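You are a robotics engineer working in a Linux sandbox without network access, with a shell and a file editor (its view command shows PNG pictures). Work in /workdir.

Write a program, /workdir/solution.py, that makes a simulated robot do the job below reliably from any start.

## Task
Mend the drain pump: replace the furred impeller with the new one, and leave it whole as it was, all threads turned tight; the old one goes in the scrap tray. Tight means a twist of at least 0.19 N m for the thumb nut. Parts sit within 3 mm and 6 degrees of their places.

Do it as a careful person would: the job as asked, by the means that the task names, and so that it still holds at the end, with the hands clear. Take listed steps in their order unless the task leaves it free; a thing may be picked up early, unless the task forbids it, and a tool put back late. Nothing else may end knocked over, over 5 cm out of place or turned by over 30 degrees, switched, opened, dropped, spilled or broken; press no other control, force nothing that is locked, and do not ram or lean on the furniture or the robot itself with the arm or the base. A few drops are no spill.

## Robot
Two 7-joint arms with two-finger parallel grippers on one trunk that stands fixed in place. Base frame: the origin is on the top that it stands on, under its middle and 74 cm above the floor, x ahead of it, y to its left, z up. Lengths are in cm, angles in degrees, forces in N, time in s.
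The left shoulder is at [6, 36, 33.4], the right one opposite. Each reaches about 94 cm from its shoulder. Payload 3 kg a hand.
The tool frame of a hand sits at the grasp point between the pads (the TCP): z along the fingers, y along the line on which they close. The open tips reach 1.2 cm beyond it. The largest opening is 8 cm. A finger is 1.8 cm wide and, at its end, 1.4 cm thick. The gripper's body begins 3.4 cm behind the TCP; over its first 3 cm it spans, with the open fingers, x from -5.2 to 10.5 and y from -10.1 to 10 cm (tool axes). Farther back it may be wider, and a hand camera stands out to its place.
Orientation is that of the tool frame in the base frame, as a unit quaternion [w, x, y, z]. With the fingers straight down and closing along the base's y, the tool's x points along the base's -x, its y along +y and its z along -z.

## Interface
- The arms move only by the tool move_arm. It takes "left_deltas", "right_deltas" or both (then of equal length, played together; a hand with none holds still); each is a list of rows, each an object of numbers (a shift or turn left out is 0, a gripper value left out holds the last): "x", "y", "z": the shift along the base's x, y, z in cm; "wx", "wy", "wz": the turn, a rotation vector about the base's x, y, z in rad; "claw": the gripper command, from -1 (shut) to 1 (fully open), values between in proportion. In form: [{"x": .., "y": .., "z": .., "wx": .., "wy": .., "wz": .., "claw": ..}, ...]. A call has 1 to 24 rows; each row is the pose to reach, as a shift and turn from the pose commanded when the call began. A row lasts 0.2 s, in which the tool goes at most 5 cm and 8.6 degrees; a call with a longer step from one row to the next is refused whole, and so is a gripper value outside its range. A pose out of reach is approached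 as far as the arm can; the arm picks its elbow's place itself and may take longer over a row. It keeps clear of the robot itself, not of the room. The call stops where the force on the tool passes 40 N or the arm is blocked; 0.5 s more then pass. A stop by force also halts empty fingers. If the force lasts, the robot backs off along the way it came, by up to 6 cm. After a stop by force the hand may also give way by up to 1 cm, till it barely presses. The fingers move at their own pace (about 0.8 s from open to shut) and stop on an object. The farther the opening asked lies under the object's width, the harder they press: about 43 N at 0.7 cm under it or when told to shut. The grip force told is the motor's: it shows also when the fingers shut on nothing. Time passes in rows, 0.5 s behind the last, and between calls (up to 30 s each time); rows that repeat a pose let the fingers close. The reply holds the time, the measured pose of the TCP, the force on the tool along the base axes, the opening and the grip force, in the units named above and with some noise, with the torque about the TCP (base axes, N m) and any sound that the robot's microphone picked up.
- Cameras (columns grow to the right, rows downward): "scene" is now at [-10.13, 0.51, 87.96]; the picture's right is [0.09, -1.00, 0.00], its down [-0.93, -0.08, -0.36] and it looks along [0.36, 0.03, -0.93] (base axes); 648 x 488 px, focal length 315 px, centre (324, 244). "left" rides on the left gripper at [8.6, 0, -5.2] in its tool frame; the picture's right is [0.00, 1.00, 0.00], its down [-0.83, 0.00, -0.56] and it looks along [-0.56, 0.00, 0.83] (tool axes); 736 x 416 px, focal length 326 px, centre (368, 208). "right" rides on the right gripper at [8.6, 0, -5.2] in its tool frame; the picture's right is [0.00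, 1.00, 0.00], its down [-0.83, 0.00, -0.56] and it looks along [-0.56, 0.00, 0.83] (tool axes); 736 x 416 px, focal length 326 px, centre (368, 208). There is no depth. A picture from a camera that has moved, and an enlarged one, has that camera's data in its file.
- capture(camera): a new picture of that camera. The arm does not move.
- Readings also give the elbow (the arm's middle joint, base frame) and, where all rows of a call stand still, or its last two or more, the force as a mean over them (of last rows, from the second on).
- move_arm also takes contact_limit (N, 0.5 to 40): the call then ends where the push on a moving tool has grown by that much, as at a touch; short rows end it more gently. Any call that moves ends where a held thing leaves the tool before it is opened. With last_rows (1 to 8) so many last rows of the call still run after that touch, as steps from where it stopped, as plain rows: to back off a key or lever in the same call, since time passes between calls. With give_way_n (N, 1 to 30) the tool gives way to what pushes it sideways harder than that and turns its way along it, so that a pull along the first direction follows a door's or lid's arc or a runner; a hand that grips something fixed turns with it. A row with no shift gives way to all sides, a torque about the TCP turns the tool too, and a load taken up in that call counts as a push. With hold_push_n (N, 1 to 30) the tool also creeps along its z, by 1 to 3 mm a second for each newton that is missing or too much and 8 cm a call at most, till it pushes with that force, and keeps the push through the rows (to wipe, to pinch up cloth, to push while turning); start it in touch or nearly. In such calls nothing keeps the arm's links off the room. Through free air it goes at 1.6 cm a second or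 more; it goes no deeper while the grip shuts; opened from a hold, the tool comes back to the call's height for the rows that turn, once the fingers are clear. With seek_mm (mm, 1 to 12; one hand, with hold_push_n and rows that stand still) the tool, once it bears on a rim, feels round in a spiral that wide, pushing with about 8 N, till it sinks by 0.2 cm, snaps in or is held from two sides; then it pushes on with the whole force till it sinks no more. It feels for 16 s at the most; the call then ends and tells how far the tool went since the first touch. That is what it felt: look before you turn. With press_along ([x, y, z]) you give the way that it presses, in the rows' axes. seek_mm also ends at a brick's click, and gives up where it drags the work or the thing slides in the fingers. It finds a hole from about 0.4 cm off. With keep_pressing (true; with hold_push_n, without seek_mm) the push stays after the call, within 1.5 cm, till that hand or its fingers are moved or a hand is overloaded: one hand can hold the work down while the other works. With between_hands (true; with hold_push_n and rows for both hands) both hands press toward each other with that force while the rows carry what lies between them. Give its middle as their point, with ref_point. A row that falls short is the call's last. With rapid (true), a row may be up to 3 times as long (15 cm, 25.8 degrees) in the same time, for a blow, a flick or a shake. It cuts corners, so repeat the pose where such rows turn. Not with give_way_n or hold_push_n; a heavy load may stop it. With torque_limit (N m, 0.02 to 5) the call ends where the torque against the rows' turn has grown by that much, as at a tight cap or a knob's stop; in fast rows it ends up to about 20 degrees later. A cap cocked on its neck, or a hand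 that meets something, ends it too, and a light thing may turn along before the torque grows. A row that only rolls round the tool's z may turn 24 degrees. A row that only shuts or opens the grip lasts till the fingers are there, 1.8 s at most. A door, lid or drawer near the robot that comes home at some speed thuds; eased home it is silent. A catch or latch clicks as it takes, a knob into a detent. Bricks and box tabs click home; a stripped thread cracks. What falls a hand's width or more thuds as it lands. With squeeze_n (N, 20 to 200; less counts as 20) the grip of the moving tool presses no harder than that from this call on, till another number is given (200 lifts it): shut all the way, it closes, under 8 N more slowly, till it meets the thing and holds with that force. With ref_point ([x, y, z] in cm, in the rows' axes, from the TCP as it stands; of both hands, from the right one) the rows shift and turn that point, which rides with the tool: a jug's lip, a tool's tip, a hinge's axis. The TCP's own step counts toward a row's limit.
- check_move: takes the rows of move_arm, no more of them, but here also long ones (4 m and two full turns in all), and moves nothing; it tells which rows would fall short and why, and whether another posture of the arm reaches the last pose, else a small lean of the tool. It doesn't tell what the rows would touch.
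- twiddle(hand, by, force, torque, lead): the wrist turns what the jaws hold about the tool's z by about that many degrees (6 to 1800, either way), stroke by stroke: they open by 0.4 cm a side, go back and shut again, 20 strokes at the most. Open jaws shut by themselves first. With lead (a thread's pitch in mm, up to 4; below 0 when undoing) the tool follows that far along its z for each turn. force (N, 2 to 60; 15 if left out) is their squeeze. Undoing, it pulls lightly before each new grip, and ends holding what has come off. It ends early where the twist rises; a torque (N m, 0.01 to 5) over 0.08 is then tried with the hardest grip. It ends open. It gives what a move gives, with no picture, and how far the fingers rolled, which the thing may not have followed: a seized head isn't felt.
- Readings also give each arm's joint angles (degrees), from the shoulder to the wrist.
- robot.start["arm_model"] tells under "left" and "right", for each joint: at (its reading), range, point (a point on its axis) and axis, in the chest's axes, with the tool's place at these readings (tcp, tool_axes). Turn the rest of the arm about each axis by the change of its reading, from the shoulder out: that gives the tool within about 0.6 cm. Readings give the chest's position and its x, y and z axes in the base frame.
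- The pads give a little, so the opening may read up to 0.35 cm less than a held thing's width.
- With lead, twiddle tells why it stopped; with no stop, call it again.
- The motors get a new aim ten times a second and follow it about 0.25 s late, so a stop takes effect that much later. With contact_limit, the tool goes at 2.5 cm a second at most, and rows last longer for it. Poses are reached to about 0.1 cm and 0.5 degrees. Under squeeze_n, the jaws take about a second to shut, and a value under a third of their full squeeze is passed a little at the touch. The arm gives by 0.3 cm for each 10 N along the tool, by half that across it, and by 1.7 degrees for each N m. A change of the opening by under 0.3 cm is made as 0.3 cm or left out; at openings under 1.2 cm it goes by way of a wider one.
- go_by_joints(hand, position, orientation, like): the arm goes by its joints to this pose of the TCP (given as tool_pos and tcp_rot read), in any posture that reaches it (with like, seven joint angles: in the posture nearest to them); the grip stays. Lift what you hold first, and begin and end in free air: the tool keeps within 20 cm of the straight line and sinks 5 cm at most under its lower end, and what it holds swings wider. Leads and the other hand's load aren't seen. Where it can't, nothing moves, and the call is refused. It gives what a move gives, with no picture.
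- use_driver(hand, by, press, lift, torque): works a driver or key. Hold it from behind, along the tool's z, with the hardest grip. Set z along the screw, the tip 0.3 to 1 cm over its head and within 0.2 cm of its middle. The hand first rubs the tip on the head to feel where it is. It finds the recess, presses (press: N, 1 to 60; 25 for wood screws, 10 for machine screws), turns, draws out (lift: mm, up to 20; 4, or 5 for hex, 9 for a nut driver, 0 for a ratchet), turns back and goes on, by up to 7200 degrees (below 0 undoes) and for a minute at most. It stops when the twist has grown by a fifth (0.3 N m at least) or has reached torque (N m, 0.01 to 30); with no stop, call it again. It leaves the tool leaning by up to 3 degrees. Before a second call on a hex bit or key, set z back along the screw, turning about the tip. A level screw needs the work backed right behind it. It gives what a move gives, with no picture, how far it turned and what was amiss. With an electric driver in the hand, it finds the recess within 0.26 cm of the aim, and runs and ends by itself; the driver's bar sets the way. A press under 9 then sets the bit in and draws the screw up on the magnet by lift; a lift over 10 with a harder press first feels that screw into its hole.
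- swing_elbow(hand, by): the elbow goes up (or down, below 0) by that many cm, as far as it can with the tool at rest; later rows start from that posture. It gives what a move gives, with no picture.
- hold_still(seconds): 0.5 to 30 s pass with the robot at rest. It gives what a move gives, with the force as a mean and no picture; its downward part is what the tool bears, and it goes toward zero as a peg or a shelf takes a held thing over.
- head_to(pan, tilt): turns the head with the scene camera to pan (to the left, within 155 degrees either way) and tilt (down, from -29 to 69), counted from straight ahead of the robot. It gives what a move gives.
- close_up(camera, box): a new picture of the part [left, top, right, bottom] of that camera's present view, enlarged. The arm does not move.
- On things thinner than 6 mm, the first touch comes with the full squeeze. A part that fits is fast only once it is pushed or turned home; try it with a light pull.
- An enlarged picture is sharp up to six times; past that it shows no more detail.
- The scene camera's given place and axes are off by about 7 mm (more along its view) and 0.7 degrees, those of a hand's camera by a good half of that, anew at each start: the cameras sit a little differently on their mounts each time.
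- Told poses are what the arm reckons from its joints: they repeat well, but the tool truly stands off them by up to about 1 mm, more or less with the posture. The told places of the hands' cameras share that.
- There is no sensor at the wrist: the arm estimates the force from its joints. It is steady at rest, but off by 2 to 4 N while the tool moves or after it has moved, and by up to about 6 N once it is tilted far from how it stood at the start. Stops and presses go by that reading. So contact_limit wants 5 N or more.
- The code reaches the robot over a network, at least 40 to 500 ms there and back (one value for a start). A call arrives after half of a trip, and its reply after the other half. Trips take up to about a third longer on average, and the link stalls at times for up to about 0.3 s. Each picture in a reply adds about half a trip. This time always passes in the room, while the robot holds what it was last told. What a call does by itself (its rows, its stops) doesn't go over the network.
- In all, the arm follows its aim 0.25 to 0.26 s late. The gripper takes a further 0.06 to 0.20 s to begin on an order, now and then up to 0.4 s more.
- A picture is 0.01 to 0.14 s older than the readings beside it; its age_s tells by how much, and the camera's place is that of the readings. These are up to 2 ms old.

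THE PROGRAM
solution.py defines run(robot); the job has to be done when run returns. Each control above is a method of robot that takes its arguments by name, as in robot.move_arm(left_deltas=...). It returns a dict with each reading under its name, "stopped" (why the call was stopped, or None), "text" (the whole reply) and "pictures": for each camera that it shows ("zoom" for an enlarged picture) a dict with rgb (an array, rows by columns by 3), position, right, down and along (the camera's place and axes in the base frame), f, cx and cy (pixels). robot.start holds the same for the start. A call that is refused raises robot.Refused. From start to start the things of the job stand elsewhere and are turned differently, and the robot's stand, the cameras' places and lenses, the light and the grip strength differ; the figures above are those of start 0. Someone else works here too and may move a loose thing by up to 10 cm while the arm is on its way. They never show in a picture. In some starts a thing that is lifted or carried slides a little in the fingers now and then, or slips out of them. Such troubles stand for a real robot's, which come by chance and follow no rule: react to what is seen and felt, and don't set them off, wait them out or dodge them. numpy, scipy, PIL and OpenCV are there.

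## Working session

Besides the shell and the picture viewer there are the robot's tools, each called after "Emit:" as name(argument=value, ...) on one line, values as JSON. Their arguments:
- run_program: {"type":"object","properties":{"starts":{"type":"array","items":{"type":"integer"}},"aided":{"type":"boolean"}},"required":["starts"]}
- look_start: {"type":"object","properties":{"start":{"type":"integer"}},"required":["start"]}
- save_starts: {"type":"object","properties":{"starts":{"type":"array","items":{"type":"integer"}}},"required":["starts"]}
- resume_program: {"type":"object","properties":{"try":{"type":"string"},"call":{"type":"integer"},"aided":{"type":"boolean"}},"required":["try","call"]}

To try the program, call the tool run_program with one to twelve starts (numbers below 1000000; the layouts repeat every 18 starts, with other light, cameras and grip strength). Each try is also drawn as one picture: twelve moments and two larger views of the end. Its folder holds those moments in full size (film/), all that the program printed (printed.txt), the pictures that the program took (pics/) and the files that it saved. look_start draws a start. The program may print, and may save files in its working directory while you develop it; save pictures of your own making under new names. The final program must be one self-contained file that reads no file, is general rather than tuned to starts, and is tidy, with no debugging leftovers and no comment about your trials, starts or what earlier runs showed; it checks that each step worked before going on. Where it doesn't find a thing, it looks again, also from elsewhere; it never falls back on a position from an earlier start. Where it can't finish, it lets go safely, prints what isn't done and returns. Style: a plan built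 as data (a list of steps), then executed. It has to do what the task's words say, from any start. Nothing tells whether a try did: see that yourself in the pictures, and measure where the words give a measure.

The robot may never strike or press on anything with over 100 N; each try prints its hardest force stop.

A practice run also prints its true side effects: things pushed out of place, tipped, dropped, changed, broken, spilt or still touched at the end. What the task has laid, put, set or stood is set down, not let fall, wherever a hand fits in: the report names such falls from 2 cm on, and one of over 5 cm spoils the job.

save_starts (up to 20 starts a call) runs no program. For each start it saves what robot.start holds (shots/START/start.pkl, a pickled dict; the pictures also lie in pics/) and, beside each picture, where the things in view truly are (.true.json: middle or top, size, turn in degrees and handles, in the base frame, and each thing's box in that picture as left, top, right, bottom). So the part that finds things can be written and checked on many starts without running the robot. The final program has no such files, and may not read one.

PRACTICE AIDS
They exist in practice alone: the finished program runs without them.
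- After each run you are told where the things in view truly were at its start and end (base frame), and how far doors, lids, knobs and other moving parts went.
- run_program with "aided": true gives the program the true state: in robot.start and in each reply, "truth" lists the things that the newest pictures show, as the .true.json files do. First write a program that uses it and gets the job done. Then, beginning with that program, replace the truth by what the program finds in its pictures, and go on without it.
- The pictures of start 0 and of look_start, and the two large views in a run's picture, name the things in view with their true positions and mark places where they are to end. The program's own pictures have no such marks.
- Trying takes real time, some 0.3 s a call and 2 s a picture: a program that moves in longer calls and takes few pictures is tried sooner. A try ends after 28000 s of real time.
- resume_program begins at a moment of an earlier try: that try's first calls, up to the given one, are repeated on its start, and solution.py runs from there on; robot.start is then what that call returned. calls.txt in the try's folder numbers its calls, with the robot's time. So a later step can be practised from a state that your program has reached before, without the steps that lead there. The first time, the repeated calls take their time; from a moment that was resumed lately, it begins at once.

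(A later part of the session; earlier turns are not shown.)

```bash
cd /workdir && cat my/p/e_bench.py
```

```text
# ---------------------------------------------------------------- the bench: what stands where, and where an arm can go

HOVER, CEILING, ELBOW_ROOM, FOREARM_ROOM, JOINT_ROOM = 6.0, 46.0, 12.5, 6.5, 4.0
BACK_OF_BENCH = [Block((45, 150), (-200, 200), (0, 150))]


def leaning_cost(tools, most=80):
    """The cost of each tool pose for not pointing straight down: infinite where it leans too far or to a side."""
    lean = 180 - tilt_of(tools)
    return np.where((lean > most) | (np.abs(tools[:, 2, 1]) > 0.36), np.inf, lean / 5)


def shunning(tools, failed):
    """The extra cost of tool poses for being like one that has failed."""
    length, angle = apart(tools, failed)
    return np.where((length < 1.5) & (angle < 6), np.inf, 10 * np.exp(-length / 4 - angle / 25))


class Bench:
    def __init__(self, robot):
        self.arms = [Arm(robot, side) for side in ("left", "right")]
        self.pump, self.tray, self.leaflet = make_pump(), make_tray(), make_leaflet()
        self.parts = [make_nut("left nut", STUD_Y), make_nut("right nut", -STUD_Y), make_plate(), make_housing(),
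                      make_impeller("furred impeller", "tan"), make_impeller("new impeller", "blue")]
        self.things = {thing.name: thing for thing in (self.pump, self.tray, self.leaflet, *self.parts)}
        self.worker, self.overviews = None, []

    def bodies(self, *skip):
        """The bodies of all that has been found, without these things and what they carry."""
        found = [thing for thing in self.things.values() if not thing.lost and thing not in skip and thing.carrier not in skip]
        return [(POST + BASES, np.eye(4))] + [thing.body for thing in found]

    def other(self, arm):
        return self.arms[1 - self.arms.index(arm)]

    def carried_by(self, carrier):
        return [part for part in self.parts if part.carrier is carrier]

    # ---- going places

    def effort(self, arm, tools, opening, skip=(), margin=0.2, wary=True, swerving=False):
        """How awkward each tool pose is for an arm: infinite where it is out of reach or too near to something,
        and if wary, also where the arm has failed before. If swerving, the robot is left to keep its forearm off the post."""
        balls, radii, span, bend = arm.posture(tools, opening)
        swing = np.abs(arm.angles(tools)[0] - arm.easy_yaw(tools[:, :3, 3]))
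        cost = (32 - span).clip(0) ** 2 / 10 + (span - 62).clip(0) ** 2 / 8 + (swing / 100) ** 2
        cost[(span < 20) | (span > 70.5) | (swing > WRIST_SWING) | (bend < LEAST_BEND)] = np.inf
        cost[room_below(tools, opening) < 0] = np.inf
        cost += sum(shunning(tools, refused) for refused in arm.refused if wary)
        post, arms = [(POST, np.eye(4))], [(BASES, np.eye(4)), *(self.other(arm).bodies if arm is self.worker else ())]
        things = self.bodies(*skip)[1:] + [(BACK_OF_BENCH, self.pump.T)]
        slim = radii.clip(0, 4.5)
        at_post = np.where(swerving & (radii == FOREARM_RADIUS), -FAR, slim)
        for bodies, sizes, wished, weight in ((things, radii, 3.5, 1), (post, at_post, 8, 1 / 6), (arms, slim, 7, 1)):
            open_ = np.isfinite(cost)
            gaps = (distance(bodies, balls[open_]) - sizes).min(1, initial=FAR)
            cost[open_] += np.where(gaps < margin, np.inf, weight * (wished - gaps).clip(0) ** 2)
        return cost

    def add_effort(self, cost, weight, arm, tools, *details):
        """The costs with the weighted effort of the tool poses added; it is worked out only where they are finite."""
        cost, open_ = cost.copy(), np.isfinite(cost)
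        if open_.any():
            cost[open_] += weight * self.effort(arm, tools[open_], *details)
        return cost

    def effort_to_work(self, arm, tools, part, carrier):
        """The effort of coming down on each tool pose to take or leave a part there; on the pump, only upright."""
        on_pump = carrier is self.pump
        cost, skip = leaning_cost(tools, 4 if on_pump else 80), (part, self.pump) if on_pump else (part,)
        if on_pump and isinstance(part, Nut):
            low, high = self.free_swing(arm, part)
            cost += np.abs(arm.angles(tools)[0] - (low + high) / 2) / 3 + (2000 / (high - low) if high > low else np.inf)
        for rise, weight in ((0, 1), (HOVER / 2, 0.1), (HOVER, 0.1)):
            cost = self.add_effort(cost, weight, arm, raised(tools, rise), part.grip.opening, skip)
        return cost

    def free_swing(self, arm, nut):
        """The ends of the longest run of yaws through which a hand has room to turn on a nut's stud."""
        seat = self.pump.T @ nut.seats[0]
        yaws = arm.easy_yaw(seat[:3, 3]) + np.arange(-150, 151, 5)
        tools = np.array([nut.tool(yaw, seat) for yaw in yaws])
        free = np.isfinite(self.effort(arm, tools, nut.grip.opening, (nut, self.pump), margin=1.0))
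        runs = [list(run) for is_free, run in itertools.groupby(range(len(yaws)), free.__getitem__) if is_free]
        longest = max(runs, key=len, default=[0])
        return yaws[longest[0]], yaws[longest[-1]]

    def first_barred(self, arm, poses):
        """The index of the first pose that the arm can't follow with its elbow and forearm clear; their number if none.
        Where a joint of the shoulder or the wrist comes to its end, the robot swings the elbow round, so it may be anywhere."""
        joints, (low, high) = np.array([arm.joints, *arm.joints_along(poses)]), np.transpose(arm.model["range"])
        limbs, back = np.array([arm.limbs(angles) for angles in joints]), [(BACK_OF_BENCH, self.pump.T)]
        elbow = distance(back, limbs[:, :2]).min(1)
        to_end = np.delete(np.minimum(joints - low, high - joints), ELBOW_JOINT, axis=1).min(1)
        elbow[to_end < min(JOINT_ROOM, to_end[0] - 1)] = distance(back, arm.shoulder) - UPPER_ARM
        now, *slack = np.minimum(elbow - ELBOW_ROOM, distance(self.bodies(arm)[1:], limbs[:, 2:]).min(1) - FOREARM_ROOM)
        return min([arm.first_short(poses)] + [k for k, spare in enumerate(slack) if spare < min(0, now - 0.1)])

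    def clear_ways(self, arm, goal, opening, step_out, swerving):
        """Ways to a pose in free air that keep the hand and its load off all things, the lowest first."""
        start, load = pose((step_out, 0, 0)) @ arm.aim, self.carried_by(arm)
        lead_in = stretch(arm.aim, start) if step_out else []
        for floor, swing in itertools.product(np.arange(min(start[2, 3], goal[2, 3]), CEILING + 3, 3), (False, True)):
            first, last = (raised(T, max(0, min(floor, CEILING) - T[2, 3])) for T in (start, goal))
            across = arm.crossing(first, last, swing)
            tools = np.array(lead_in + across)
            if (np.isfinite(self.effort(arm, tools, opening, load, margin=1.2, wary=False, swerving=swerving)).all()
                    and all(distance(self.bodies(part), apply_all(tools @ part.offset, part.hull)).min() > 1.8 for part in load)):
                yield lead_in + stretch(start, first) + across + stretch(last, goal)

    def travel(self, arm, goal, opening=None, onward=()):
        """Go to a pose, where there is a way and the arm can go onward; if need be by first stepping out from the trunk,
        or with the forearm swerving round the post. An empty hand opens as asked on the way."""
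        for step_out, swerving in ((0, False), (12, False), (0, True)):
            for way in itertools.islice(self.clear_ways(arm, goal, max(arm.width, opening or 0), step_out, swerving), 6):
                whole = [*way, *onward]
                barred = self.first_barred(arm, whole)
                if barred == len(whole):
                    arm.move(way, opening)
                    return True
                if barred >= len(way) - 2:
                    return False
        return False

    def go_over_easiest(self, arm, tools, cost, opening=None, rise=HOVER):
        """Go to rise above the cheapest tool pose that the arm can come down on from there; gives its index, or None."""
        arm.raise_elbow()
        for _ in range(40):
            if not np.isfinite(cost).any():
                return None
            best = cost.argmin()
            over = raised(tools[best], rise)
            if self.travel(arm, over, opening, stretch(over, tools[best], 2)):
                return best
            arm.refused.append(tools[best])
            cost = cost + shunning(tools, tools[best])
        return None

    def overview_pose(self, arm, turn):
        return pose((30, 20 * arm.sign, CEILING), pointing_down(-turn * arm.sign, 18))

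    def park(self, arm):
        """Swing an arm out to its own side, or else back to where it overlooked the bench."""
        asides = [arm.shoulder * (1, 1, 0) + rot("z", turn * arm.sign) @ (44, 0, 38) for turn in (60, 90)]
        places = [pose(aside, pointing_down(arm.easy_yaw(aside))) for aside in asides] + [self.overview_pose(arm, 90)]
        arm.raise_elbow()
        if not any(self.travel(arm, place) for place in places):
            raise Trouble(f"the {arm.side} arm can't get out of the way")

    def put_to_work(self, arm):
        if arm is not self.worker:
            self.park(self.other(arm))
            self.worker = arm
        if not arm.calibrated:
            self.calibrate(arm)

    # ---- looking

    def view_of(self, arm, point, away, wish, earlier=()):
        """A picture with this point in its middle, if possible from so far away, near the wished yaw, and unlike earlier ones."""
        choices = lattice(range(0, 360, 15), (-15, 0, 15, 30), (away, away + 12))
        tools = np.array([pose(point, pointing_down(yaw, pitch)) @ pose(-apply(CAMERA_MOUNT, (0, 0, far)))
                          for yaw, pitch, far in choices])
        (yaws, pitches, fars), cams = choices.T, tools @ CAMERA_MOUNT
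        cost = self.effort(arm, tools, WIDE, margin=2) + np.abs(wrapped(yaws - wish)) / 6 + np.abs(pitches) / 10
        cost += 30 * (fars > away) + 10 * (pitches < 0)
        cost += 20 * np.array([hidden(self.bodies()[:1], cam[:3, 3], np.array([point]))[0] for cam in cams])
        cost += sum(40 * np.exp(-(tilt_of(inverse(view.cam) @ cams) / 25) ** 2) for view in earlier)
        cost[tools[:, 2, 3] > CEILING] = np.inf
        return None if self.go_over_easiest(arm, tools, cost, WIDE, rise=0) is None else arm.look()

    def survey(self):
        """Find the leaflet, the pump, the tray and the new impeller from above; look from more sides while one is missing."""
        wanted = {self.leaflet: 1.5, self.pump: 1.0, self.tray: 1.5, self.things["new impeller"]: 0.7}
        arms = sorted(self.arms, key=lambda arm: arm.sign * arm.T[1, 3])
        for arm in arms:
            inward = pose((30, 20 * arm.sign, max(arm.T[2, 3], 35)), arm.T[:3, :3])
            arm.move(stretch(arm.aim, inward), WIDE)
        for turns in ((45, 135, 90), (180, -45, 0)):
            for arm, turn in itertools.product(arms, turns):
                arm.move(arm.crossing(arm.aim, self.overview_pose(arm, turn)))
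                self.overviews.append(arm.look())
            for thing in wanted:
                thing.lost = True
            for thing, step in wanted.items():
                T, score = sweep(thing, self.overviews, self.bodies(), (40, 0, 0), 54, step)
                if score > 0.8:
                    thing.stand(T)
            if not any(thing.lost for thing in wanted):
                break
        for thing in wanted:
            if thing.lost and thing is not self.leaflet:
                raise Trouble(f"the {thing.name} is nowhere to be seen")
        if self.pump.T[:2, 0] @ self.pump.T[:2, 3] < 0:
            self.pump.stand(self.pump.T @ upright(yaw=180))
        for part in self.parts[:-1]:
            part.stand(self.pump.T @ part.seats[0], self.pump)

    def calibrate(self, arm):
        """Learn how the arm's camera sits on the hand, and where the pump is, from its finger pads and three views."""
        pump, easy = self.pump, arm.easy_yaw(self.pump.T[:3, 3])
        middle = apply(pump.T, (0, 0, 8))
        views = [self.view_of(arm, middle, away, easy + turn) for away, turn in ((30, 0), (21, -75), (21, 75))]
        views = [view for view in views if view]
        if len(views) < 2:
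            raise Trouble(f"the {arm.side} hand can't look at the pump")

        def pad_terms(fix):
            return [(view, pad_edges(arm.width), lambda x, view=view: (view.mount @ fix @ nudge(x[:6]), view.tool), [])
                    for view in views]

        def pump_terms(fix, T):
            pieces = [(pump.shapes, np.eye(4))] + [(part.shapes, part.offset) for part in self.carried_by(pump)]
            return [(view, shapes,
                     lambda x, view=view, offset=offset: (view.mount @ fix @ nudge(x[:6]), T @ upright(*x[6:]) @ offset),
                     [(other, T @ place) for other, place in pieces if other is not shapes] + self.bodies(pump))
                    for view in views for shapes, offset in pieces]

        x, _ = best_fit(pad_terms(np.eye(4)), (0.3, 0.3, 0.5, 0.01, 0.01, 0.01), 40, 0.9)
        fix, guesses = nudge(x[:6]), [upright(*pump.T[:2, 3], 0, yaw_of(pump.T))]
        for view in views:
            view.cam = view.mount @ fix
        if not any(other.calibrated for other in self.arms):
            rough, _ = sweep(pump, views, self.bodies(pump), guesses[0][:3, 3], 3, 0.5)
            guesses = [rough, rough @ upright(yaw=180)]
        spread = (0.15, 0.1, 0.15, 0.5, 0.5, 0.5, 0.3, 0.3, 0.05, 1.5)
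        fits = [(*best_fit(pad_terms(fix) + pump_terms(fix, T), spread, 4, 0.7), T) for T in guesses]
        x, support, T = max(fits, key=lambda found: found[1])
        if support < SEEN:
            raise Trouble(f"the {arm.side} camera's pictures don't match the pump")
        arm.fix, arm.calibrated = fix @ nudge(x[:6]), True
        pump.stand(T @ upright(*x[6:]))

    def refresh_pump(self, view):
        others = self.bodies(self.pump) + [part.body for part in self.carried_by(self.pump)]
        T, support = fit_body([view], *self.pump.body, others, (0.08, 0.08, 0.005, 0.01, 0.01, 0.1))
        if support > SEEN:
            self.pump.stand(T)

    def fit_part(self, view, part, start):
        """The pose near start at which a picture shows a part that is at rest, and the share of its outline found."""
        across, along = part.play if part.carrier is self.pump else (0.2, 0.01)
        spread = (across, across, along, 0.1, 0.1, 4) if part.level else (0.1, 0.1, 0.1, 2, 2, 2)
        return fit_body([view], part.shapes, start, self.bodies(part), spread, tries=6)

    def see_on_pump(self, view, part):
        """Whether the picture shows the part on the pump, about where it is believed to be; notes its exact pose."""
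        self.refresh_pump(view)
        T, support = self.fit_part(view, part, part.T)
        if support > SEEN:
            part.stand(T, self.pump)
        return support > SEEN

    def see_loose(self, view, thing, reach=14):
        """Whether the picture shows a loose thing within reach of where it was last; notes its pose."""
        last, step = thing.T, max(0.3, reach / 70) if thing in self.parts else 0.8
        T, score = sweep(thing, [view], self.bodies(thing, thing.carrier or thing), last[:3, 3], reach, step)
        seen = score > 0.35
        if thing in self.parts:
            yaws = range(0, thing.symmetry, 15) if thing.symmetry < 90 else [0]
            starts = [last] + [T @ upright(yaw=yaw) for yaw in yaws if seen and thing.level]
            T, support = max((self.fit_part(view, thing, start) for start in starts), key=lambda found: found[1])
            seen = support > SEEN
        if seen:
            thing.stand(thing.least_turned(T), thing.carrier)
        return seen

    def lookalikes(self, part):
        """The bodies, not being parts, that have this part's colour."""
        return [(COIL, self.pump.T)] if part.colour == "brass" else []

    def best_lie(self, views, part, starts, dismissed, spread=(0.4, 0.4, 0.4, 8, 8, 8)):
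        """Fit a part from each start, away from its twin and from dismissed places.
        Gives the best credit, for outline, colour, being in sight and resting on something, and that pose."""
        others = self.bodies(part)
        colours = [view.likeness(part.colour) * view.uncovered(self.lookalikes(part)) for view in views]
        taken = dismissed + [other.centre for other in self.parts if other is not part and other.radius == part.radius]

        def tried(start):
            T, support = fit_body(views, part.shapes, start, others, spread)
            hull, centre = apply(T, part.hull), apply(T, part.hull.mean(0))
            inner = centre + 0.7 * (hull - centre)
            pixels = [view.project(inner[view.shows(inner, others)]).astype(int) for view in views]
            shown = np.concatenate([colour[uv[:, 1], uv[:, 0]] for colour, uv in zip(colours, pixels)])
            if len(shown) < len(inner) / 2 or any(np.linalg.norm(centre - place) < 1.5 for place in taken):
                return 0.0, T
            gap = min(hull[:, 2].min(), distance(others, np.vstack([hull, T[:3, 3]])).min())
            doubts = (1 - len(shown) / len(views) / len(inner)) / 4, (0.7 - shown.mean()) / 2, max(-gap - 0.1, gap - 0.7)
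            return support - np.clip(doubts, 0, 0.25).sum(), T
        return max(map(tried, starts), key=lambda pair: pair[0])

    def see_fallen(self, views, part, T, reach, dismissed):
        """How well, and in which pose, pictures from several sides best show the part lying within reach of T."""
        supports, cover = self.bodies(part, self.leaflet)[1:], self.bodies(self.pump, self.tray, part) + self.lookalikes(part)
        middle = apply(T, part.hull.mean(0)) * (1, 1, 0)
        credit, T = self.best_lie(views, part, [T, *(raised(self.pump.T @ part.seats[0], by) for by in (0, 0.8))], dismissed)
        for least, most in ((0, 20), (40, 180)):
            if credit < 0.85:
                starts = scan(part, views, orientations(part, least, most), middle, supports, cover, reach)
                credit, T = self.best_lie(views, part, [T, *starts[:20]], dismissed)
        half = pose((0, 0, part.hull[:, 2].max() / 2))
        flips = [pose(turn=rot("x", angle)) @ inverse(half) for angle in (0, 180)]
        spun = [T @ half @ flip @ upright(yaw=spin) for flip in flips for spin in range(0, part.symmetry, 20)]
        flat = [upright(*(T @ half)[:2, 3], 0, yaw_of(T)) @ half @ flip for flip in flips]
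        credit, T = self.best_lie(views, part, flat, dismissed, (0.4, 0.4, 0.02, 0.1, 0.1, 8))
        return max((credit + 0.04, T), self.best_lie(views, part, spun, dismissed), key=lambda pair: pair[0])

    def note_lie(self, part, T):
        """Note that a part has been found at this pose: on its place on the pump, in the tray or loose."""
        off_seat = (inverse(self.pump.T) @ T)[:3, 3] - part.seats[0, :3, 3]
        in_tray = np.abs(apply(inverse(self.tray.T) @ T, part.hull.mean(0)))
        carrier, floor = (self.tray, TRAY_FLOOR) if np.all(in_tray < (5.9, 4.4, 3)) else (None, 0)
        if tilt_of(T) < 4 and np.hypot(*off_seat[:2]) < 0.3 and -0.3 < off_seat[2] < 1.2:
            part.stand(upright(*T[:3, 3], yaw_of(T)), self.pump)
        elif tilt_of(T) < 5 and T[2, 3] < floor + 0.25:
            part.stand(upright(*T[:2, 3], floor, yaw_of(T)), carrier)
        else:
            part.stand(T, carrier)

    def views_of(self, point, away):
        """Pictures of a point from up to three sides, taken one by one."""
        views = []
        for turn in (0, 115, -115):
            view = self.view_of(self.worker, point, away, self.worker.easy_yaw(point) + turn, views)
            if view:
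                views.append(view)
                yield view

    def search(self, thing):
        """Look for a loose thing from several sides, first at its last place and then around it; look closely at a find."""
        last, dismissed = thing.T, []
        for shift in ((0, 0, 0), *circle(20, 0, 6), *circle(40, 0, 10)):
            guess, views = pose(shift) @ last, []
            for view in self.views_of(np.r_[guess[:2, 3], 3], 29):
                if not thing.lost and self.see_loose(view, thing, reach=40):
                    return
                views.append(view)
            for _ in range(2 if thing in self.parts and len(views) > 1 else 0):
                credit, T = self.see_fallen(views, thing, guess, 15, dismissed)
                if credit < 0.5:
                    break
                centre = apply(T, thing.hull.mean(0))
                close = list(self.views_of(centre, 15 + thing.radius))
                credit, T = self.see_fallen(close if len(close) > 1 else close + views, thing, T, 3, dismissed)
                if credit > 0.65:
                    self.note_lie(thing, thing.least_turned(T))
                    return
                dismissed.append(centre)
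        raise Trouble(f"the {thing.name} can't be found")

    def bareness(self, views, places, radius):
        """For each place, the share of the bench within this radius that the pictures show bare; below 0 if it is taken."""
        points = (places[:, None] + np.vstack([circle(radius, 0, 16), circle(radius / 2, 0, 8), [(0, 0, 0)]])).reshape(-1, 3)
        grey, seen = np.zeros(len(points)), np.zeros(len(points))
        for view in views:
            shown = view.shows(points, self.bodies())
            u, v = view.project(points[shown]).astype(int).T
            grey[shown] += view.likeness("grey")[v, u] > 0.2
            seen += shown
        grey, seen = grey.reshape(len(places), -1), seen.reshape(len(places), -1)
        return np.where((2 * grey < seen).sum(1) > 1, -1, (seen > 0).mean(1))

    def route_costs(self, part, spots):
        """The cost of carrying a part between its seat and each spot: by the length, and more over the pump or by the leaflet."""
        routes = np.linspace((self.pump.T @ part.seats[0])[:3, 3] * (1, 1, 0), spots[..., :3, 3], 15)
        narrow = sum((8 - distance([thing.body], routes)).clip(0) for thing in (self.pump, self.leaflet) if not thing.lost)
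        return np.linalg.norm(routes[-1] - routes[0], axis=-1) * (1 / 4 + narrow.mean(0) / 12)

    def free_spots(self, part):
        """Upright poses on the bare bench around the pump, places by yaws, and the room that the part has in each."""
        offsets = np.arange(-36, 37, 3)
        places = self.pump.T[:3, 3] * (1, 1, 0) + lattice(offsets, offsets, [0])
        places = places[self.bareness(self.overviews, places, part.radius + 3) > 0.5]
        spots = np.array([upright(*place, yaw) for place in places for yaw in range(0, 360, 30)]).reshape(-1, 12, 4, 4)
        footprint = np.unique(np.c_[part.hull[:, :2].round(), np.ones(len(part.hull))], axis=0)
        return spots, distance(self.bodies(part), apply_all(spots, footprint)).min(2)
```

```bash
cd /workdir && cat my/p/f_job.py
```

```text
# ---------------------------------------------------------------- handling the parts

FULL_SQUEEZE, NUT_SQUEEZE = 200, 40
BEARING_TWIST, TIGHT_TWIST, PRESS_HOME, PRESS_FIT = 0.29, 0.24, 30, 1.0
LEAST_STROKE, MOST_TURNING, TRIAL_LIFT = 39, 2 * 360 * THREAD_LENGTH / THREAD_PITCH, 0.33
REGRIPS, SHOVE, OPEN_BENCH = 6, 9, 22


def missing(part, complaint):
    """The trouble of a part that isn't where it was believed to be; it will be searched for."""
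    part.lost = True
    return Trouble(f"the {part.name} {complaint}")


def grasp_costs(part):
    """How poor each grasp of the part's present grip is: infinite where the hand would run into the part itself."""
    grip = part.grip
    tools, cost = part.T @ grip.grasps, np.linspace(0, 12, len(grip.grasps)) + 15 * part.grips.index(grip)
    open_ = np.flatnonzero(np.isfinite(leaning_cost(tools)) & (room_below(tools, grip.opening) > 0))
    for rise, opening in ((0, grip.width + 0.3), (0.6, grip.opening), (1.2, grip.opening), (2, grip.opening), (3, grip.opening)):
        middles, radii = hand_balls(opening)
        open_ = open_[(distance([part.body], apply_all(raised(tools[open_], rise), middles)) - radii).min(1) > -0.05]
    cost[np.setdiff1d(range(len(cost)), open_)] = np.inf
    if not part.level:
        rests = np.array([most_upright(part, grasp) for grasp in grip.grasps[open_]]).reshape(-1, 4, 4)
        cost[open_] += tilt_of(rests) / 2 + 8 * apply_all(rests, part.hull)[..., 2].min(1)
    return cost


class Job(Bench):
    """The steps of the job. Each can be taken up again at whatever point it was broken off."""

    def in_hand(self, part):
        return part.carrier in self.arms

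    def check_jaws(self, part):
        if abs(self.worker.width - part.grip.width) > 0.3:
            raise Trouble(f"the jaws don't hold the {part.name}")

    def check_hold(self, view, part):
        """Make sure that the part is still in the hand, and note how it sits there and whether it has slid."""
        self.check_jaws(part)
        across = unit(np.cross((0, 1, 0), apply(part.offset, part.hull.mean(0)) - CAMERA_MOUNT[:3, 3]))

        def shifted(x):
            return nudge(np.r_[x[0] * across + (0, x[1], 0), x[2:]]) @ part.offset
        term = (view, part.shapes, lambda x: (view.cam, view.tool @ shifted(x)), [])
        x, support = best_fit([term], (0.05, 0.03, 0.2, 0.5, 8), 8, 0.82)
        if support > 0.65 and abs(x[0]) < 0.06 and abs(x[3]) < 1.5:
            part.offset = shifted(x)
            return
        part.askew = True
        term = (view, part.shapes, lambda x: (view.cam, view.tool @ nudge(x) @ part.offset), [])
        x, support = best_fit([term], (0.25, 0.03, 0.7, 0.5, 8, 2), 100, 0.85)
        if support > SEEN:
            part.offset = nudge(x) @ part.offset

    # ---- taking

    def go_over(self, part, goals=None, carrier=None):
        """Bring an open hand over a part, if possible for a grasp that can leave it at one of the goals.
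        Gives the grasp, or None."""
        options = []
        for grip in part.grips[:1] if part.carrier is self.pump or goals is not None else part.grips:
            part.grip, grasps = grip, grip.grasps
            own = grasp_costs(part)
            for arm in self.arms:
                cost = own + 25 * (arm is not self.worker)
                open_ = np.isfinite(cost)
                cost[open_] += self.effort_to_work(arm, part.T @ grasps[open_], part, part.carrier)
                open_ = np.isfinite(cost)
                if goals is not None:
                    there = (goals[:, None] @ grasps[open_]).reshape(-1, 4, 4)
                    cost[open_] += self.effort_to_work(arm, there, part, carrier).reshape(len(goals), -1).min(0)
                if np.isfinite(cost).any():
                    options.append((arm, grip, cost))
        for arm, grip, cost in sorted(options, key=lambda option: option[2].min()):
            part.grip = grip
            self.put_to_work(arm)
            best = self.go_over_easiest(arm, part.T @ grip.grasps, cost, grip.opening)
            if best is not None:
                return grip.grasps[best]
        return None if goals is None else self.go_over(part)

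    def shoves(self, arm, part):
        """Pushes with one finger of the open hand that give a part more room: their first and last tool poses, and costs."""
        hull, lengths = apply(part.T, part.hull), np.arange(1, SHOVE + 1)
        hands = np.array([T @ pose((0, side * (WIDE / 2 + 0.7), 0)) for side in (-1, 1)
                          for T in from_above(max(0, hull[:, 2].min()) + 1.4, pitches=range(-75, 76, 15))])
        starts, ways, gains = [], [], []
        for way in circle(1, 0, 16):
            moved = hull + (0, 0, 0.65) + lengths[:, None, None] * way
            gaps = distance(self.bodies(part), moved).min(1)
            off_robot = distance(self.bodies()[:1], moved).min(1)
            room = gaps.clip(0, 8) + off_robot.clip(0, 15) + moved[..., 0].min(1).clip(None, OPEN_BENCH)
            side = np.cross(way, (0, 0, 1))
            along, across = ((hull - part.centre) @ axis for axis in (way, side))
            for off in (0, 0.6 * across.min(), 0.6 * across.max()):
                behind = part.centre * (1, 1, 0) + off * side + (along[np.abs(across - off) < 1.8].min() - 1.6) * way
                starts.append(pose(behind) @ hands)
                ways.append(way)
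                gains.append(np.where(np.minimum.accumulate(gaps) > 0, room + lengths / 2 - 2 * (off != 0), -np.inf))
        starts, ways, gains = np.vstack(starts), np.repeat(ways, len(hands), axis=0), np.repeat(gains, len(hands), axis=0)

        def pushed(length):
            ends = starts.copy()
            ends[:, :3, 3] += np.reshape(length, (-1, 1)) * ways
            return ends
        cost, totals = np.where(np.isfinite(gains[:, 2]), leaning_cost(starts), np.inf), np.full(gains.shape, np.inf)
        for rise in (0, HOVER / 2, HOVER):
            cost = self.add_effort(cost, 0.1, arm, raised(starts, rise), WIDE)
        for length in lengths[2::2]:
            cost = self.add_effort(cost, 0.1, arm, pushed(length), WIDE, [part])
            totals[:, length - 1] = cost - 5 * gains[:, length - 1]
        return starts, pushed(lengths[totals.argmin(1)]), totals.min(1)

    def shove(self, part):
        """Push a part that no hand can close on, and find it again."""
        for arm in sorted(self.arms, key=lambda arm: arm is not self.worker):
            starts, ends, cost = self.shoves(arm, part)
            if np.isfinite(cost).any():
                self.put_to_work(arm)
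                best = self.go_over_easiest(arm, starts, cost, WIDE)
                if best is not None:
                    arm.refused.append(starts[best])
                    if not arm.come_down(starts[best]):
                        arm.feel_to(ends[best], limit=10)
                    arm.feel_to(starts[best], raised(starts[best], HOVER), limit=15)
                    part.lost = True
                    self.search(part)
                    return
        raise missing(part, "is out of the hands' reach")

    def hover_over(self, part, goals, carrier):
        """Bring an open hand over the part where it truly is; gives the grasp."""
        for _ in range(6):
            grasp, arm = self.go_over(part, goals if part.level else None, carrier), self.worker
            if part.carrier is self.pump:
                if grasp is None:
                    raise Trouble(f"no hand can get at the {part.name}")
                if not self.see_on_pump(arm.look(), part):
                    raise missing(part, "isn't seen on the pump")
            elif grasp is None:
                self.shove(part)
            elif not self.see_loose(arm.look(), part):
                self.search(part)
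            if grasp is not None and is_near(raised(part.T @ grasp, HOVER), arm.aim, 0.7, 6):
                return grasp
        raise missing(part, "isn't where it was seen")

    def seize(self, part, goals=None, carrier=None):
        grasp, arm = self.hover_over(part, goals, carrier), self.worker
        if arm.come_down(part.T @ grasp):
            if not is_near(arm.T, part.T @ grasp, 0.3, 3):
                arm.refused.append(part.T @ grasp)
                raise missing(part, "has something in the fingers' way")
            arm.move([raised(arm.T, 0.15)])
        view = arm.look()
        if view.shows(apply(part.T, part.hull), self.bodies(part)).mean() > 0.4:
            T, support = self.fit_part(view, part, part.T)
            if support < SEEN or not is_near(T, part.T, 0.25, 6):
                arm.refused += [] if part.carrier is self.pump else [part.T @ grasp]
                raise missing(part, "isn't between the fingers")
            part.stand(T, part.carrier)
        arm.jaws(SHUT, squeeze_n=FULL_SQUEEZE)
        self.check_jaws(part)

    def lift(self, part):
        """Lift the part that the jaws have closed on, which has centred it between them."""
        arm = self.worker
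        held, clear = inverse(arm.aim) @ part.T, raised(arm.aim, HOVER)
        held[1, 3] = 0
        if arm.feel_to(raised(arm.aim, 2.5), limit=part.pull):
            raise missing(part, "doesn't come free")
        part.carrier, part.offset, part.askew = arm, held, not part.level or part.grip is not part.grips[0]
        arm.move(stretch(arm.aim, clear, 1.5))
        self.check_jaws(part)

    def pick_up(self, part, goals=None, carrier=None):
        if not self.in_hand(part):
            self.seize(part, goals, carrier)
            self.lift(part)

    # ---- leaving

    def bring_over(self, part, places, carrier, extra=0.0):
        """Hold the part over the easiest of these poses on a carrier (None: the bench), having looked at both.
        Gives the tool pose at which it would be there, or None if this hold can't take it to any."""
        arm, extra = self.worker, extra + np.zeros(len(places))

        def tools():
            return (carrier.T if carrier else np.eye(4)) @ places @ inverse(part.offset)

        for _ in range(6):
            if part.askew and carrier is self.pump:
                return None
            cost, open_ = extra.copy(), np.isfinite(extra)
            cost[open_] += self.effort_to_work(arm, tools()[open_], part, carrier)
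            best = self.go_over_easiest(arm, tools(), cost)
            if best is None:
                return None
            view = arm.look()
            self.check_hold(view, part)
            if carrier is self.pump:
                self.refresh_pump(view)
                ready = not part.askew
            elif carrier is self.tray:
                ready = self.see_loose(view, self.tray)
                if not ready:
                    self.search(self.tray)
            else:
                ready = self.bareness([view], places[[best], :3, 3] * (1, 1, 0), part.radius + 1)[0] >= 0
                if not ready:
                    extra[apart(places, places[best])[0] < 2 * part.radius + 1] = np.inf
            if ready and is_near(raised(tools()[best], HOVER), arm.aim, 1.0 if carrier else 2.5, 6):
                return tools()[best]
        raise Trouble(f"the {part.name} can't be brought over its place")

    def lower(self, part, tool, carrier, early=0.0):
        """Lower the held part till it touches, which should be with the tool at this pose or so much higher."""
        arm = self.worker
        arm.come_down(tool, min(1.0 if part.askew else 0.45, room_below(tool, part.grip.opening)) - early, limit=6)
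        self.check_jaws(part)
        if arm.T[2, 3] - tool[2, 3] > early + (0.25 if carrier is self.pump else 1.5):
            part.askew = True
            raise Trouble(f"the {part.name} catches on the way down")

    def let_go(self, part, T, carrier):
        """Open the jaws, draw back, and see how the part has come to rest; on the pump, that has to be on its seat."""
        arm = self.worker
        part.stand(T, carrier)
        arm.jaws(part.grip.opening)
        back = arm.aim @ pose((0, 0, 0 if part.level else -3))
        arm.move(stretch(arm.aim, back, 1.5) + stretch(back, raised(back, HOVER), 1.5))
        if carrier is self.pump:
            if not (self.see_on_pump(arm.look(), part) and is_near(part.seats, part.offset, 0.22, 4).any()):
                raise missing(part, "doesn't sit in its place")
        elif part.askew or not self.see_loose(arm.look(), part, reach=2):
            part.lost = True
            self.search(part)

    def put(self, part, tool, carrier):
        self.lower(part, tool, carrier)
        self.let_go(part, tool @ part.offset, carrier)

    def set_aside(self, part, goals=None, carrier=None):
        """Leave the held part on the bench near the pump, where a hand that can take it on to the goals reaches it."""
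        spots, room = self.free_spots(part)
        cost = np.where(room < 3, np.inf, self.route_costs(part, spots) + (6 - room).clip(0))
        cost += 0.7 * (OPEN_BENCH - distance(self.bodies()[:1], spots[..., :3, 3])).clip(0)
        rest = most_upright(part, inverse(part.offset))
        if tilt_of(rest) > 0:
            cost += 3 * (12 - room).clip(0)
        elif goals is not None:
            grasps = part.grips[0].grasps
            there = (goals[:, None] @ grasps).reshape(-1, 4, 4)
            onward = {arm: self.effort_to_work(arm, there, part, carrier) for arm in self.arms}
            arm = min(onward, key=lambda arm: onward[arm].min() + 10 * (arm is not self.worker))
            again = spots.reshape(-1, 4, 4) @ grasps[onward[arm].argmin() % len(grasps)]
            cost += self.effort_to_work(arm, again, part, None).reshape(cost.shape).min(1, keepdims=True).clip(0, 200)
        tool = self.bring_over(part, spots.reshape(-1, 4, 4) @ rest, None, cost.ravel())
        if tool is None:
            raise Trouble(f"there is no room to put the {part.name} down")
        self.put(part, tool, None)

    def carry(self, part, places, carrier):
        """Bring the part over one of these poses on a carrier, changing the hold on the bench if need be."""
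        for _ in range(REGRIPS):
            self.pick_up(part, carrier.T @ places, carrier)
            tool = self.bring_over(part, places, carrier)
            if tool is not None:
                return tool
            self.set_aside(part, carrier.T @ places, carrier)
        raise Trouble(f"no hold takes the {part.name} to the {carrier.name}")

    # ---- turning nuts

    def stroke_ends(self, nut):
        """The free swing, shortened to what the robot can follow from the tool's present yaw."""
        arm, ends = self.worker, []
        for end in self.free_swing(arm, nut):
            poses = rolling(arm.aim, end - arm.yaw, step=13)
            reached = self.first_barred(arm, poses)
            ends.append(end if reached == len(poses) else arm.yaw + (end - arm.yaw) * max(0, reached - 1) / len(poses))
        if ends[1] - ends[0] < LEAST_STROKE:
            arm.refused.append(arm.aim)
            raise Trouble(f"the hand has no room to turn the {nut.name}")
        return ends

    def turn_nut(self, nut, to_yaw, **options):
        """One stroke, with the hand following the thread. Gives True where a limit among the options ended it."""
        arm, from_yaw, out = self.worker, self.worker.yaw, nut.thread_left

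        def out_at(yaw):
            return np.clip(out + THREAD_PITCH * (yaw - from_yaw) / 360, 0, THREAD_LENGTH)
        stopped = arm.move(rolling(arm.aim, to_yaw - from_yaw, out_at(to_yaw) - out), **options)
        nut.offset = raised(nut.seats[0], out_at(arm.yaw))
        return stopped

    def regrip(self, nut, at_yaw):
        arm = self.worker
        arm.jaws(nut.grip.opening)
        over = raised(nut.tool(arm.yaw), 0.3)
        arm.move([over, *rolling(over, at_yaw - arm.yaw), nut.tool(at_yaw)])
        arm.jaws(SHUT, squeeze_n=NUT_SQUEEZE)
        self.check_jaws(nut)

    def is_threaded(self):
        """Try the nut in the jaws with a light pull; one that is free stays lifted."""
        arm, height = self.worker, self.worker.T[2, 3]
        rest = raised(arm.aim, height - arm.aim[2, 3])
        arm.move([raised(rest, TRIAL_LIFT)] * 2)
        threaded = arm.T[2, 3] - height < 0.4 * TRIAL_LIFT
        if threaded:
            arm.move([rest])
        return threaded

    def holds_twist(self, nut):
        """Turn on in small steps till the twist reads high, and measure it by what goes when the jaws open."""
        arm = self.worker
        for _ in range(LEAST_STROKE // 3):
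            arm.move(rolling(arm.aim, -3) * 2)
            if arm.twist > BEARING_TWIST:
                break
        twist = arm.twist
        arm.move([arm.aim] * 3, nut.grip.opening)
        return twist - arm.twist > TIGHT_TWIST

    def screw_off(self, nut):
        """Turn the nut in the jaws up its stud till it is free."""
        low, high = self.stroke_ends(nut)
        for _ in range(math.ceil(MOST_TURNING / (high - low))):
            self.turn_nut(nut, high)
            if nut.thread_left > THREAD_LENGTH - THREAD_PITCH and not self.is_threaded():
                return
            self.regrip(nut, low)
        raise Trouble(f"the {nut.name} doesn't come off")

    def catch_thread(self, nut, low, high):
        """Turn the nut on the stud's tip under a light push till it holds."""
        arm = self.worker
        for _ in range(1 + math.ceil(720 / (high - low))):
            arm.move([raised(arm.aim, -0.12)], squeeze_n=NUT_SQUEEZE)
            arm.move(rolling(arm.aim, low - arm.yaw), torque_limit=BEARING_TWIST)
            if self.is_threaded():
                return
            arm.feel_to(raised(arm.aim, -TRIAL_LIFT), step=0.05)
            self.regrip(nut, high)
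        raise missing(nut, "doesn't catch its thread")

    def screw_down(self, nut):
        """Turn the nut in the jaws down its stud till it is tight."""
        arm, (low, high) = self.worker, self.stroke_ends(nut)
        self.catch_thread(nut, low, high)
        for _ in range(6 + math.ceil(MOST_TURNING / (high - low))):
            if arm.yaw - low < LEAST_STROKE:
                self.regrip(nut, high)
            from_yaw = arm.yaw
            bears = self.turn_nut(nut, low, torque_limit=BEARING_TWIST)
            if nut.thread_left < 0.01 or bears and (nut.thread_left < 0.12 or from_yaw - arm.yaw < 30):
                self.regrip(nut, max(arm.yaw, low + LEAST_STROKE))
                if self.holds_twist(nut):
                    return
                self.regrip(nut, high)
        raise Trouble(f"the {nut.name} doesn't come tight")

    # ---- the steps

    def get_ready(self):
        if not self.carried_by(self.pump):
            self.survey()
        tools = self.pump.T @ np.array([pose((0, 0, NUT_SEAT), pointing_down(yaw)) for yaw in range(0, 360, 15)])
        self.put_to_work(min(self.arms, key=lambda arm: self.effort(arm, tools, 4, [self.pump]).clip(0, 30).mean()))

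    def take_off(self, part):
        """Take a part off the pump and leave it standing on the bench."""
        for _ in range(REGRIPS):
            self.pick_up(part)
            self.set_aside(part)
            if part.level:
                return
        raise Trouble(f"the {part.name} doesn't stay standing")

    def unscrew(self, nut):
        if nut.carrier is self.pump:
            self.seize(nut)
            self.screw_off(nut)
            self.lift(nut)
        self.take_off(nut)

    def look_at(self, thing):
        self.search(thing)

    def scrap(self, part):
        if part.carrier is self.tray and self.go_over(part) is None:
            return
        places = itertools.product((-2.4, 0, 2.4), (-0.9, 0, 0.9), [TRAY_FLOOR], range(0, 360, 30))
        self.put(part, self.carry(part, np.array([upright(*place) for place in places]), self.tray), self.tray)
        if part.carrier is not self.tray:
            raise Trouble(f"the {part.name} isn't in the tray")

    def press_on(self, part):
        tool = self.carry(part, part.seats, self.pump)
        arm, goal = self.worker, tool @ part.offset
        self.lower(part, tool, self.pump, early=PRESS_FIT)
        arm.press(PRESS_HOME, PRESS_FIT + 1.4)
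        self.let_go(part, raised(goal, max(0, arm.T[2, 3] - tool[2, 3])), self.pump)

    def seat(self, part):
        self.put(part, self.carry(part, part.seats, self.pump), self.pump)

    def screw_on(self, nut):
        if nut.carrier is self.pump:
            self.seize(nut)
        else:
            self.lower(nut, self.carry(nut, nut.seats, self.pump), self.pump, early=THREAD_LENGTH)
            nut.carrier, nut.offset = self.pump, raised(nut.seats[0], THREAD_LENGTH)
        self.screw_down(nut)
        self.let_go(nut, self.pump.T @ nut.seats[0], self.pump)

    def stand_clear(self):
        self.park(self.worker)

    # ---- when something goes wrong

    def recover(self):
        """Note a part that has left the hand, let go of what isn't being carried, and rise clear."""
        arm = self.worker
        if arm is None:
            return
        for part in self.carried_by(arm):
            if arm.width < part.grip.width - 0.3:
                part.stand(upright(*part.T[:2, 3], 0, yaw_of(part.T)))
                part.lost = True
        if not self.carried_by(arm):
            arm.jaws(np.clip(arm.width + 0.6, 3, WIDE))
        arm.feel_to(raised(arm.aim, np.clip(20 - arm.aim[2, 3], 0.5, HOVER)), limit=15)

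    def give_up(self):
        """Put down what the hand holds, if need be right where it is, and move away."""
        arm = self.worker
        if arm is None:
            return
        with contextlib.suppress(Trouble):
            for part in self.carried_by(arm):
                self.set_aside(part)
        with contextlib.suppress(Trouble):
            for part in self.carried_by(arm):
                arm.feel_to(raised(arm.aim, -part.T[2, 3]), step=0.2)
                self.let_go(part, part.T, None)
        with contextlib.suppress(Trouble):
            self.stand_clear()


# ---------------------------------------------------------------- the plan

PLAN = [
    (Job.get_ready,),
    (Job.unscrew, "left nut"),
    (Job.unscrew, "right nut"),
    (Job.take_off, "clamp plate"),
    (Job.take_off, "pump housing"),
    (Job.look_at, "scrap tray"),
    (Job.scrap, "furred impeller"),
    (Job.look_at, "new impeller"),
    (Job.press_on, "new impeller"),
    (Job.seat, "pump housing"),
    (Job.seat, "clamp plate"),
    (Job.screw_on, "left nut"),
    (Job.screw_on, "right nut"),
    (Job.stand_clear,),
]
ATTEMPTS = 7


def title(step):
    return " ".join([step[0].__name__.replace("_", " "), *step[1:]])


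def attempt(job, step):
    """Do one step, taking it up again after trouble; gives whether it is done."""
    action, things = step[0], [job.things[name] for name in step[1:]]
    for arm in job.arms:
        arm.refused.clear()
    for _ in range(ATTEMPTS):
        try:
            for thing in things:
                if thing.lost:
                    job.search(thing)
            action(job, *things)
            return True
        except Trouble as trouble:
            print(f"{title(step)}: {trouble}")
            with contextlib.suppress(Trouble):
                job.recover()
    return False


def run(robot):
    job = Job(robot)
    for done, step in enumerate(PLAN):
        if not attempt(job, step):
            job.give_up()
            print("Not done:", ", ".join(map(title, PLAN[done:])))
            return
    print("The pump is mended.")
```

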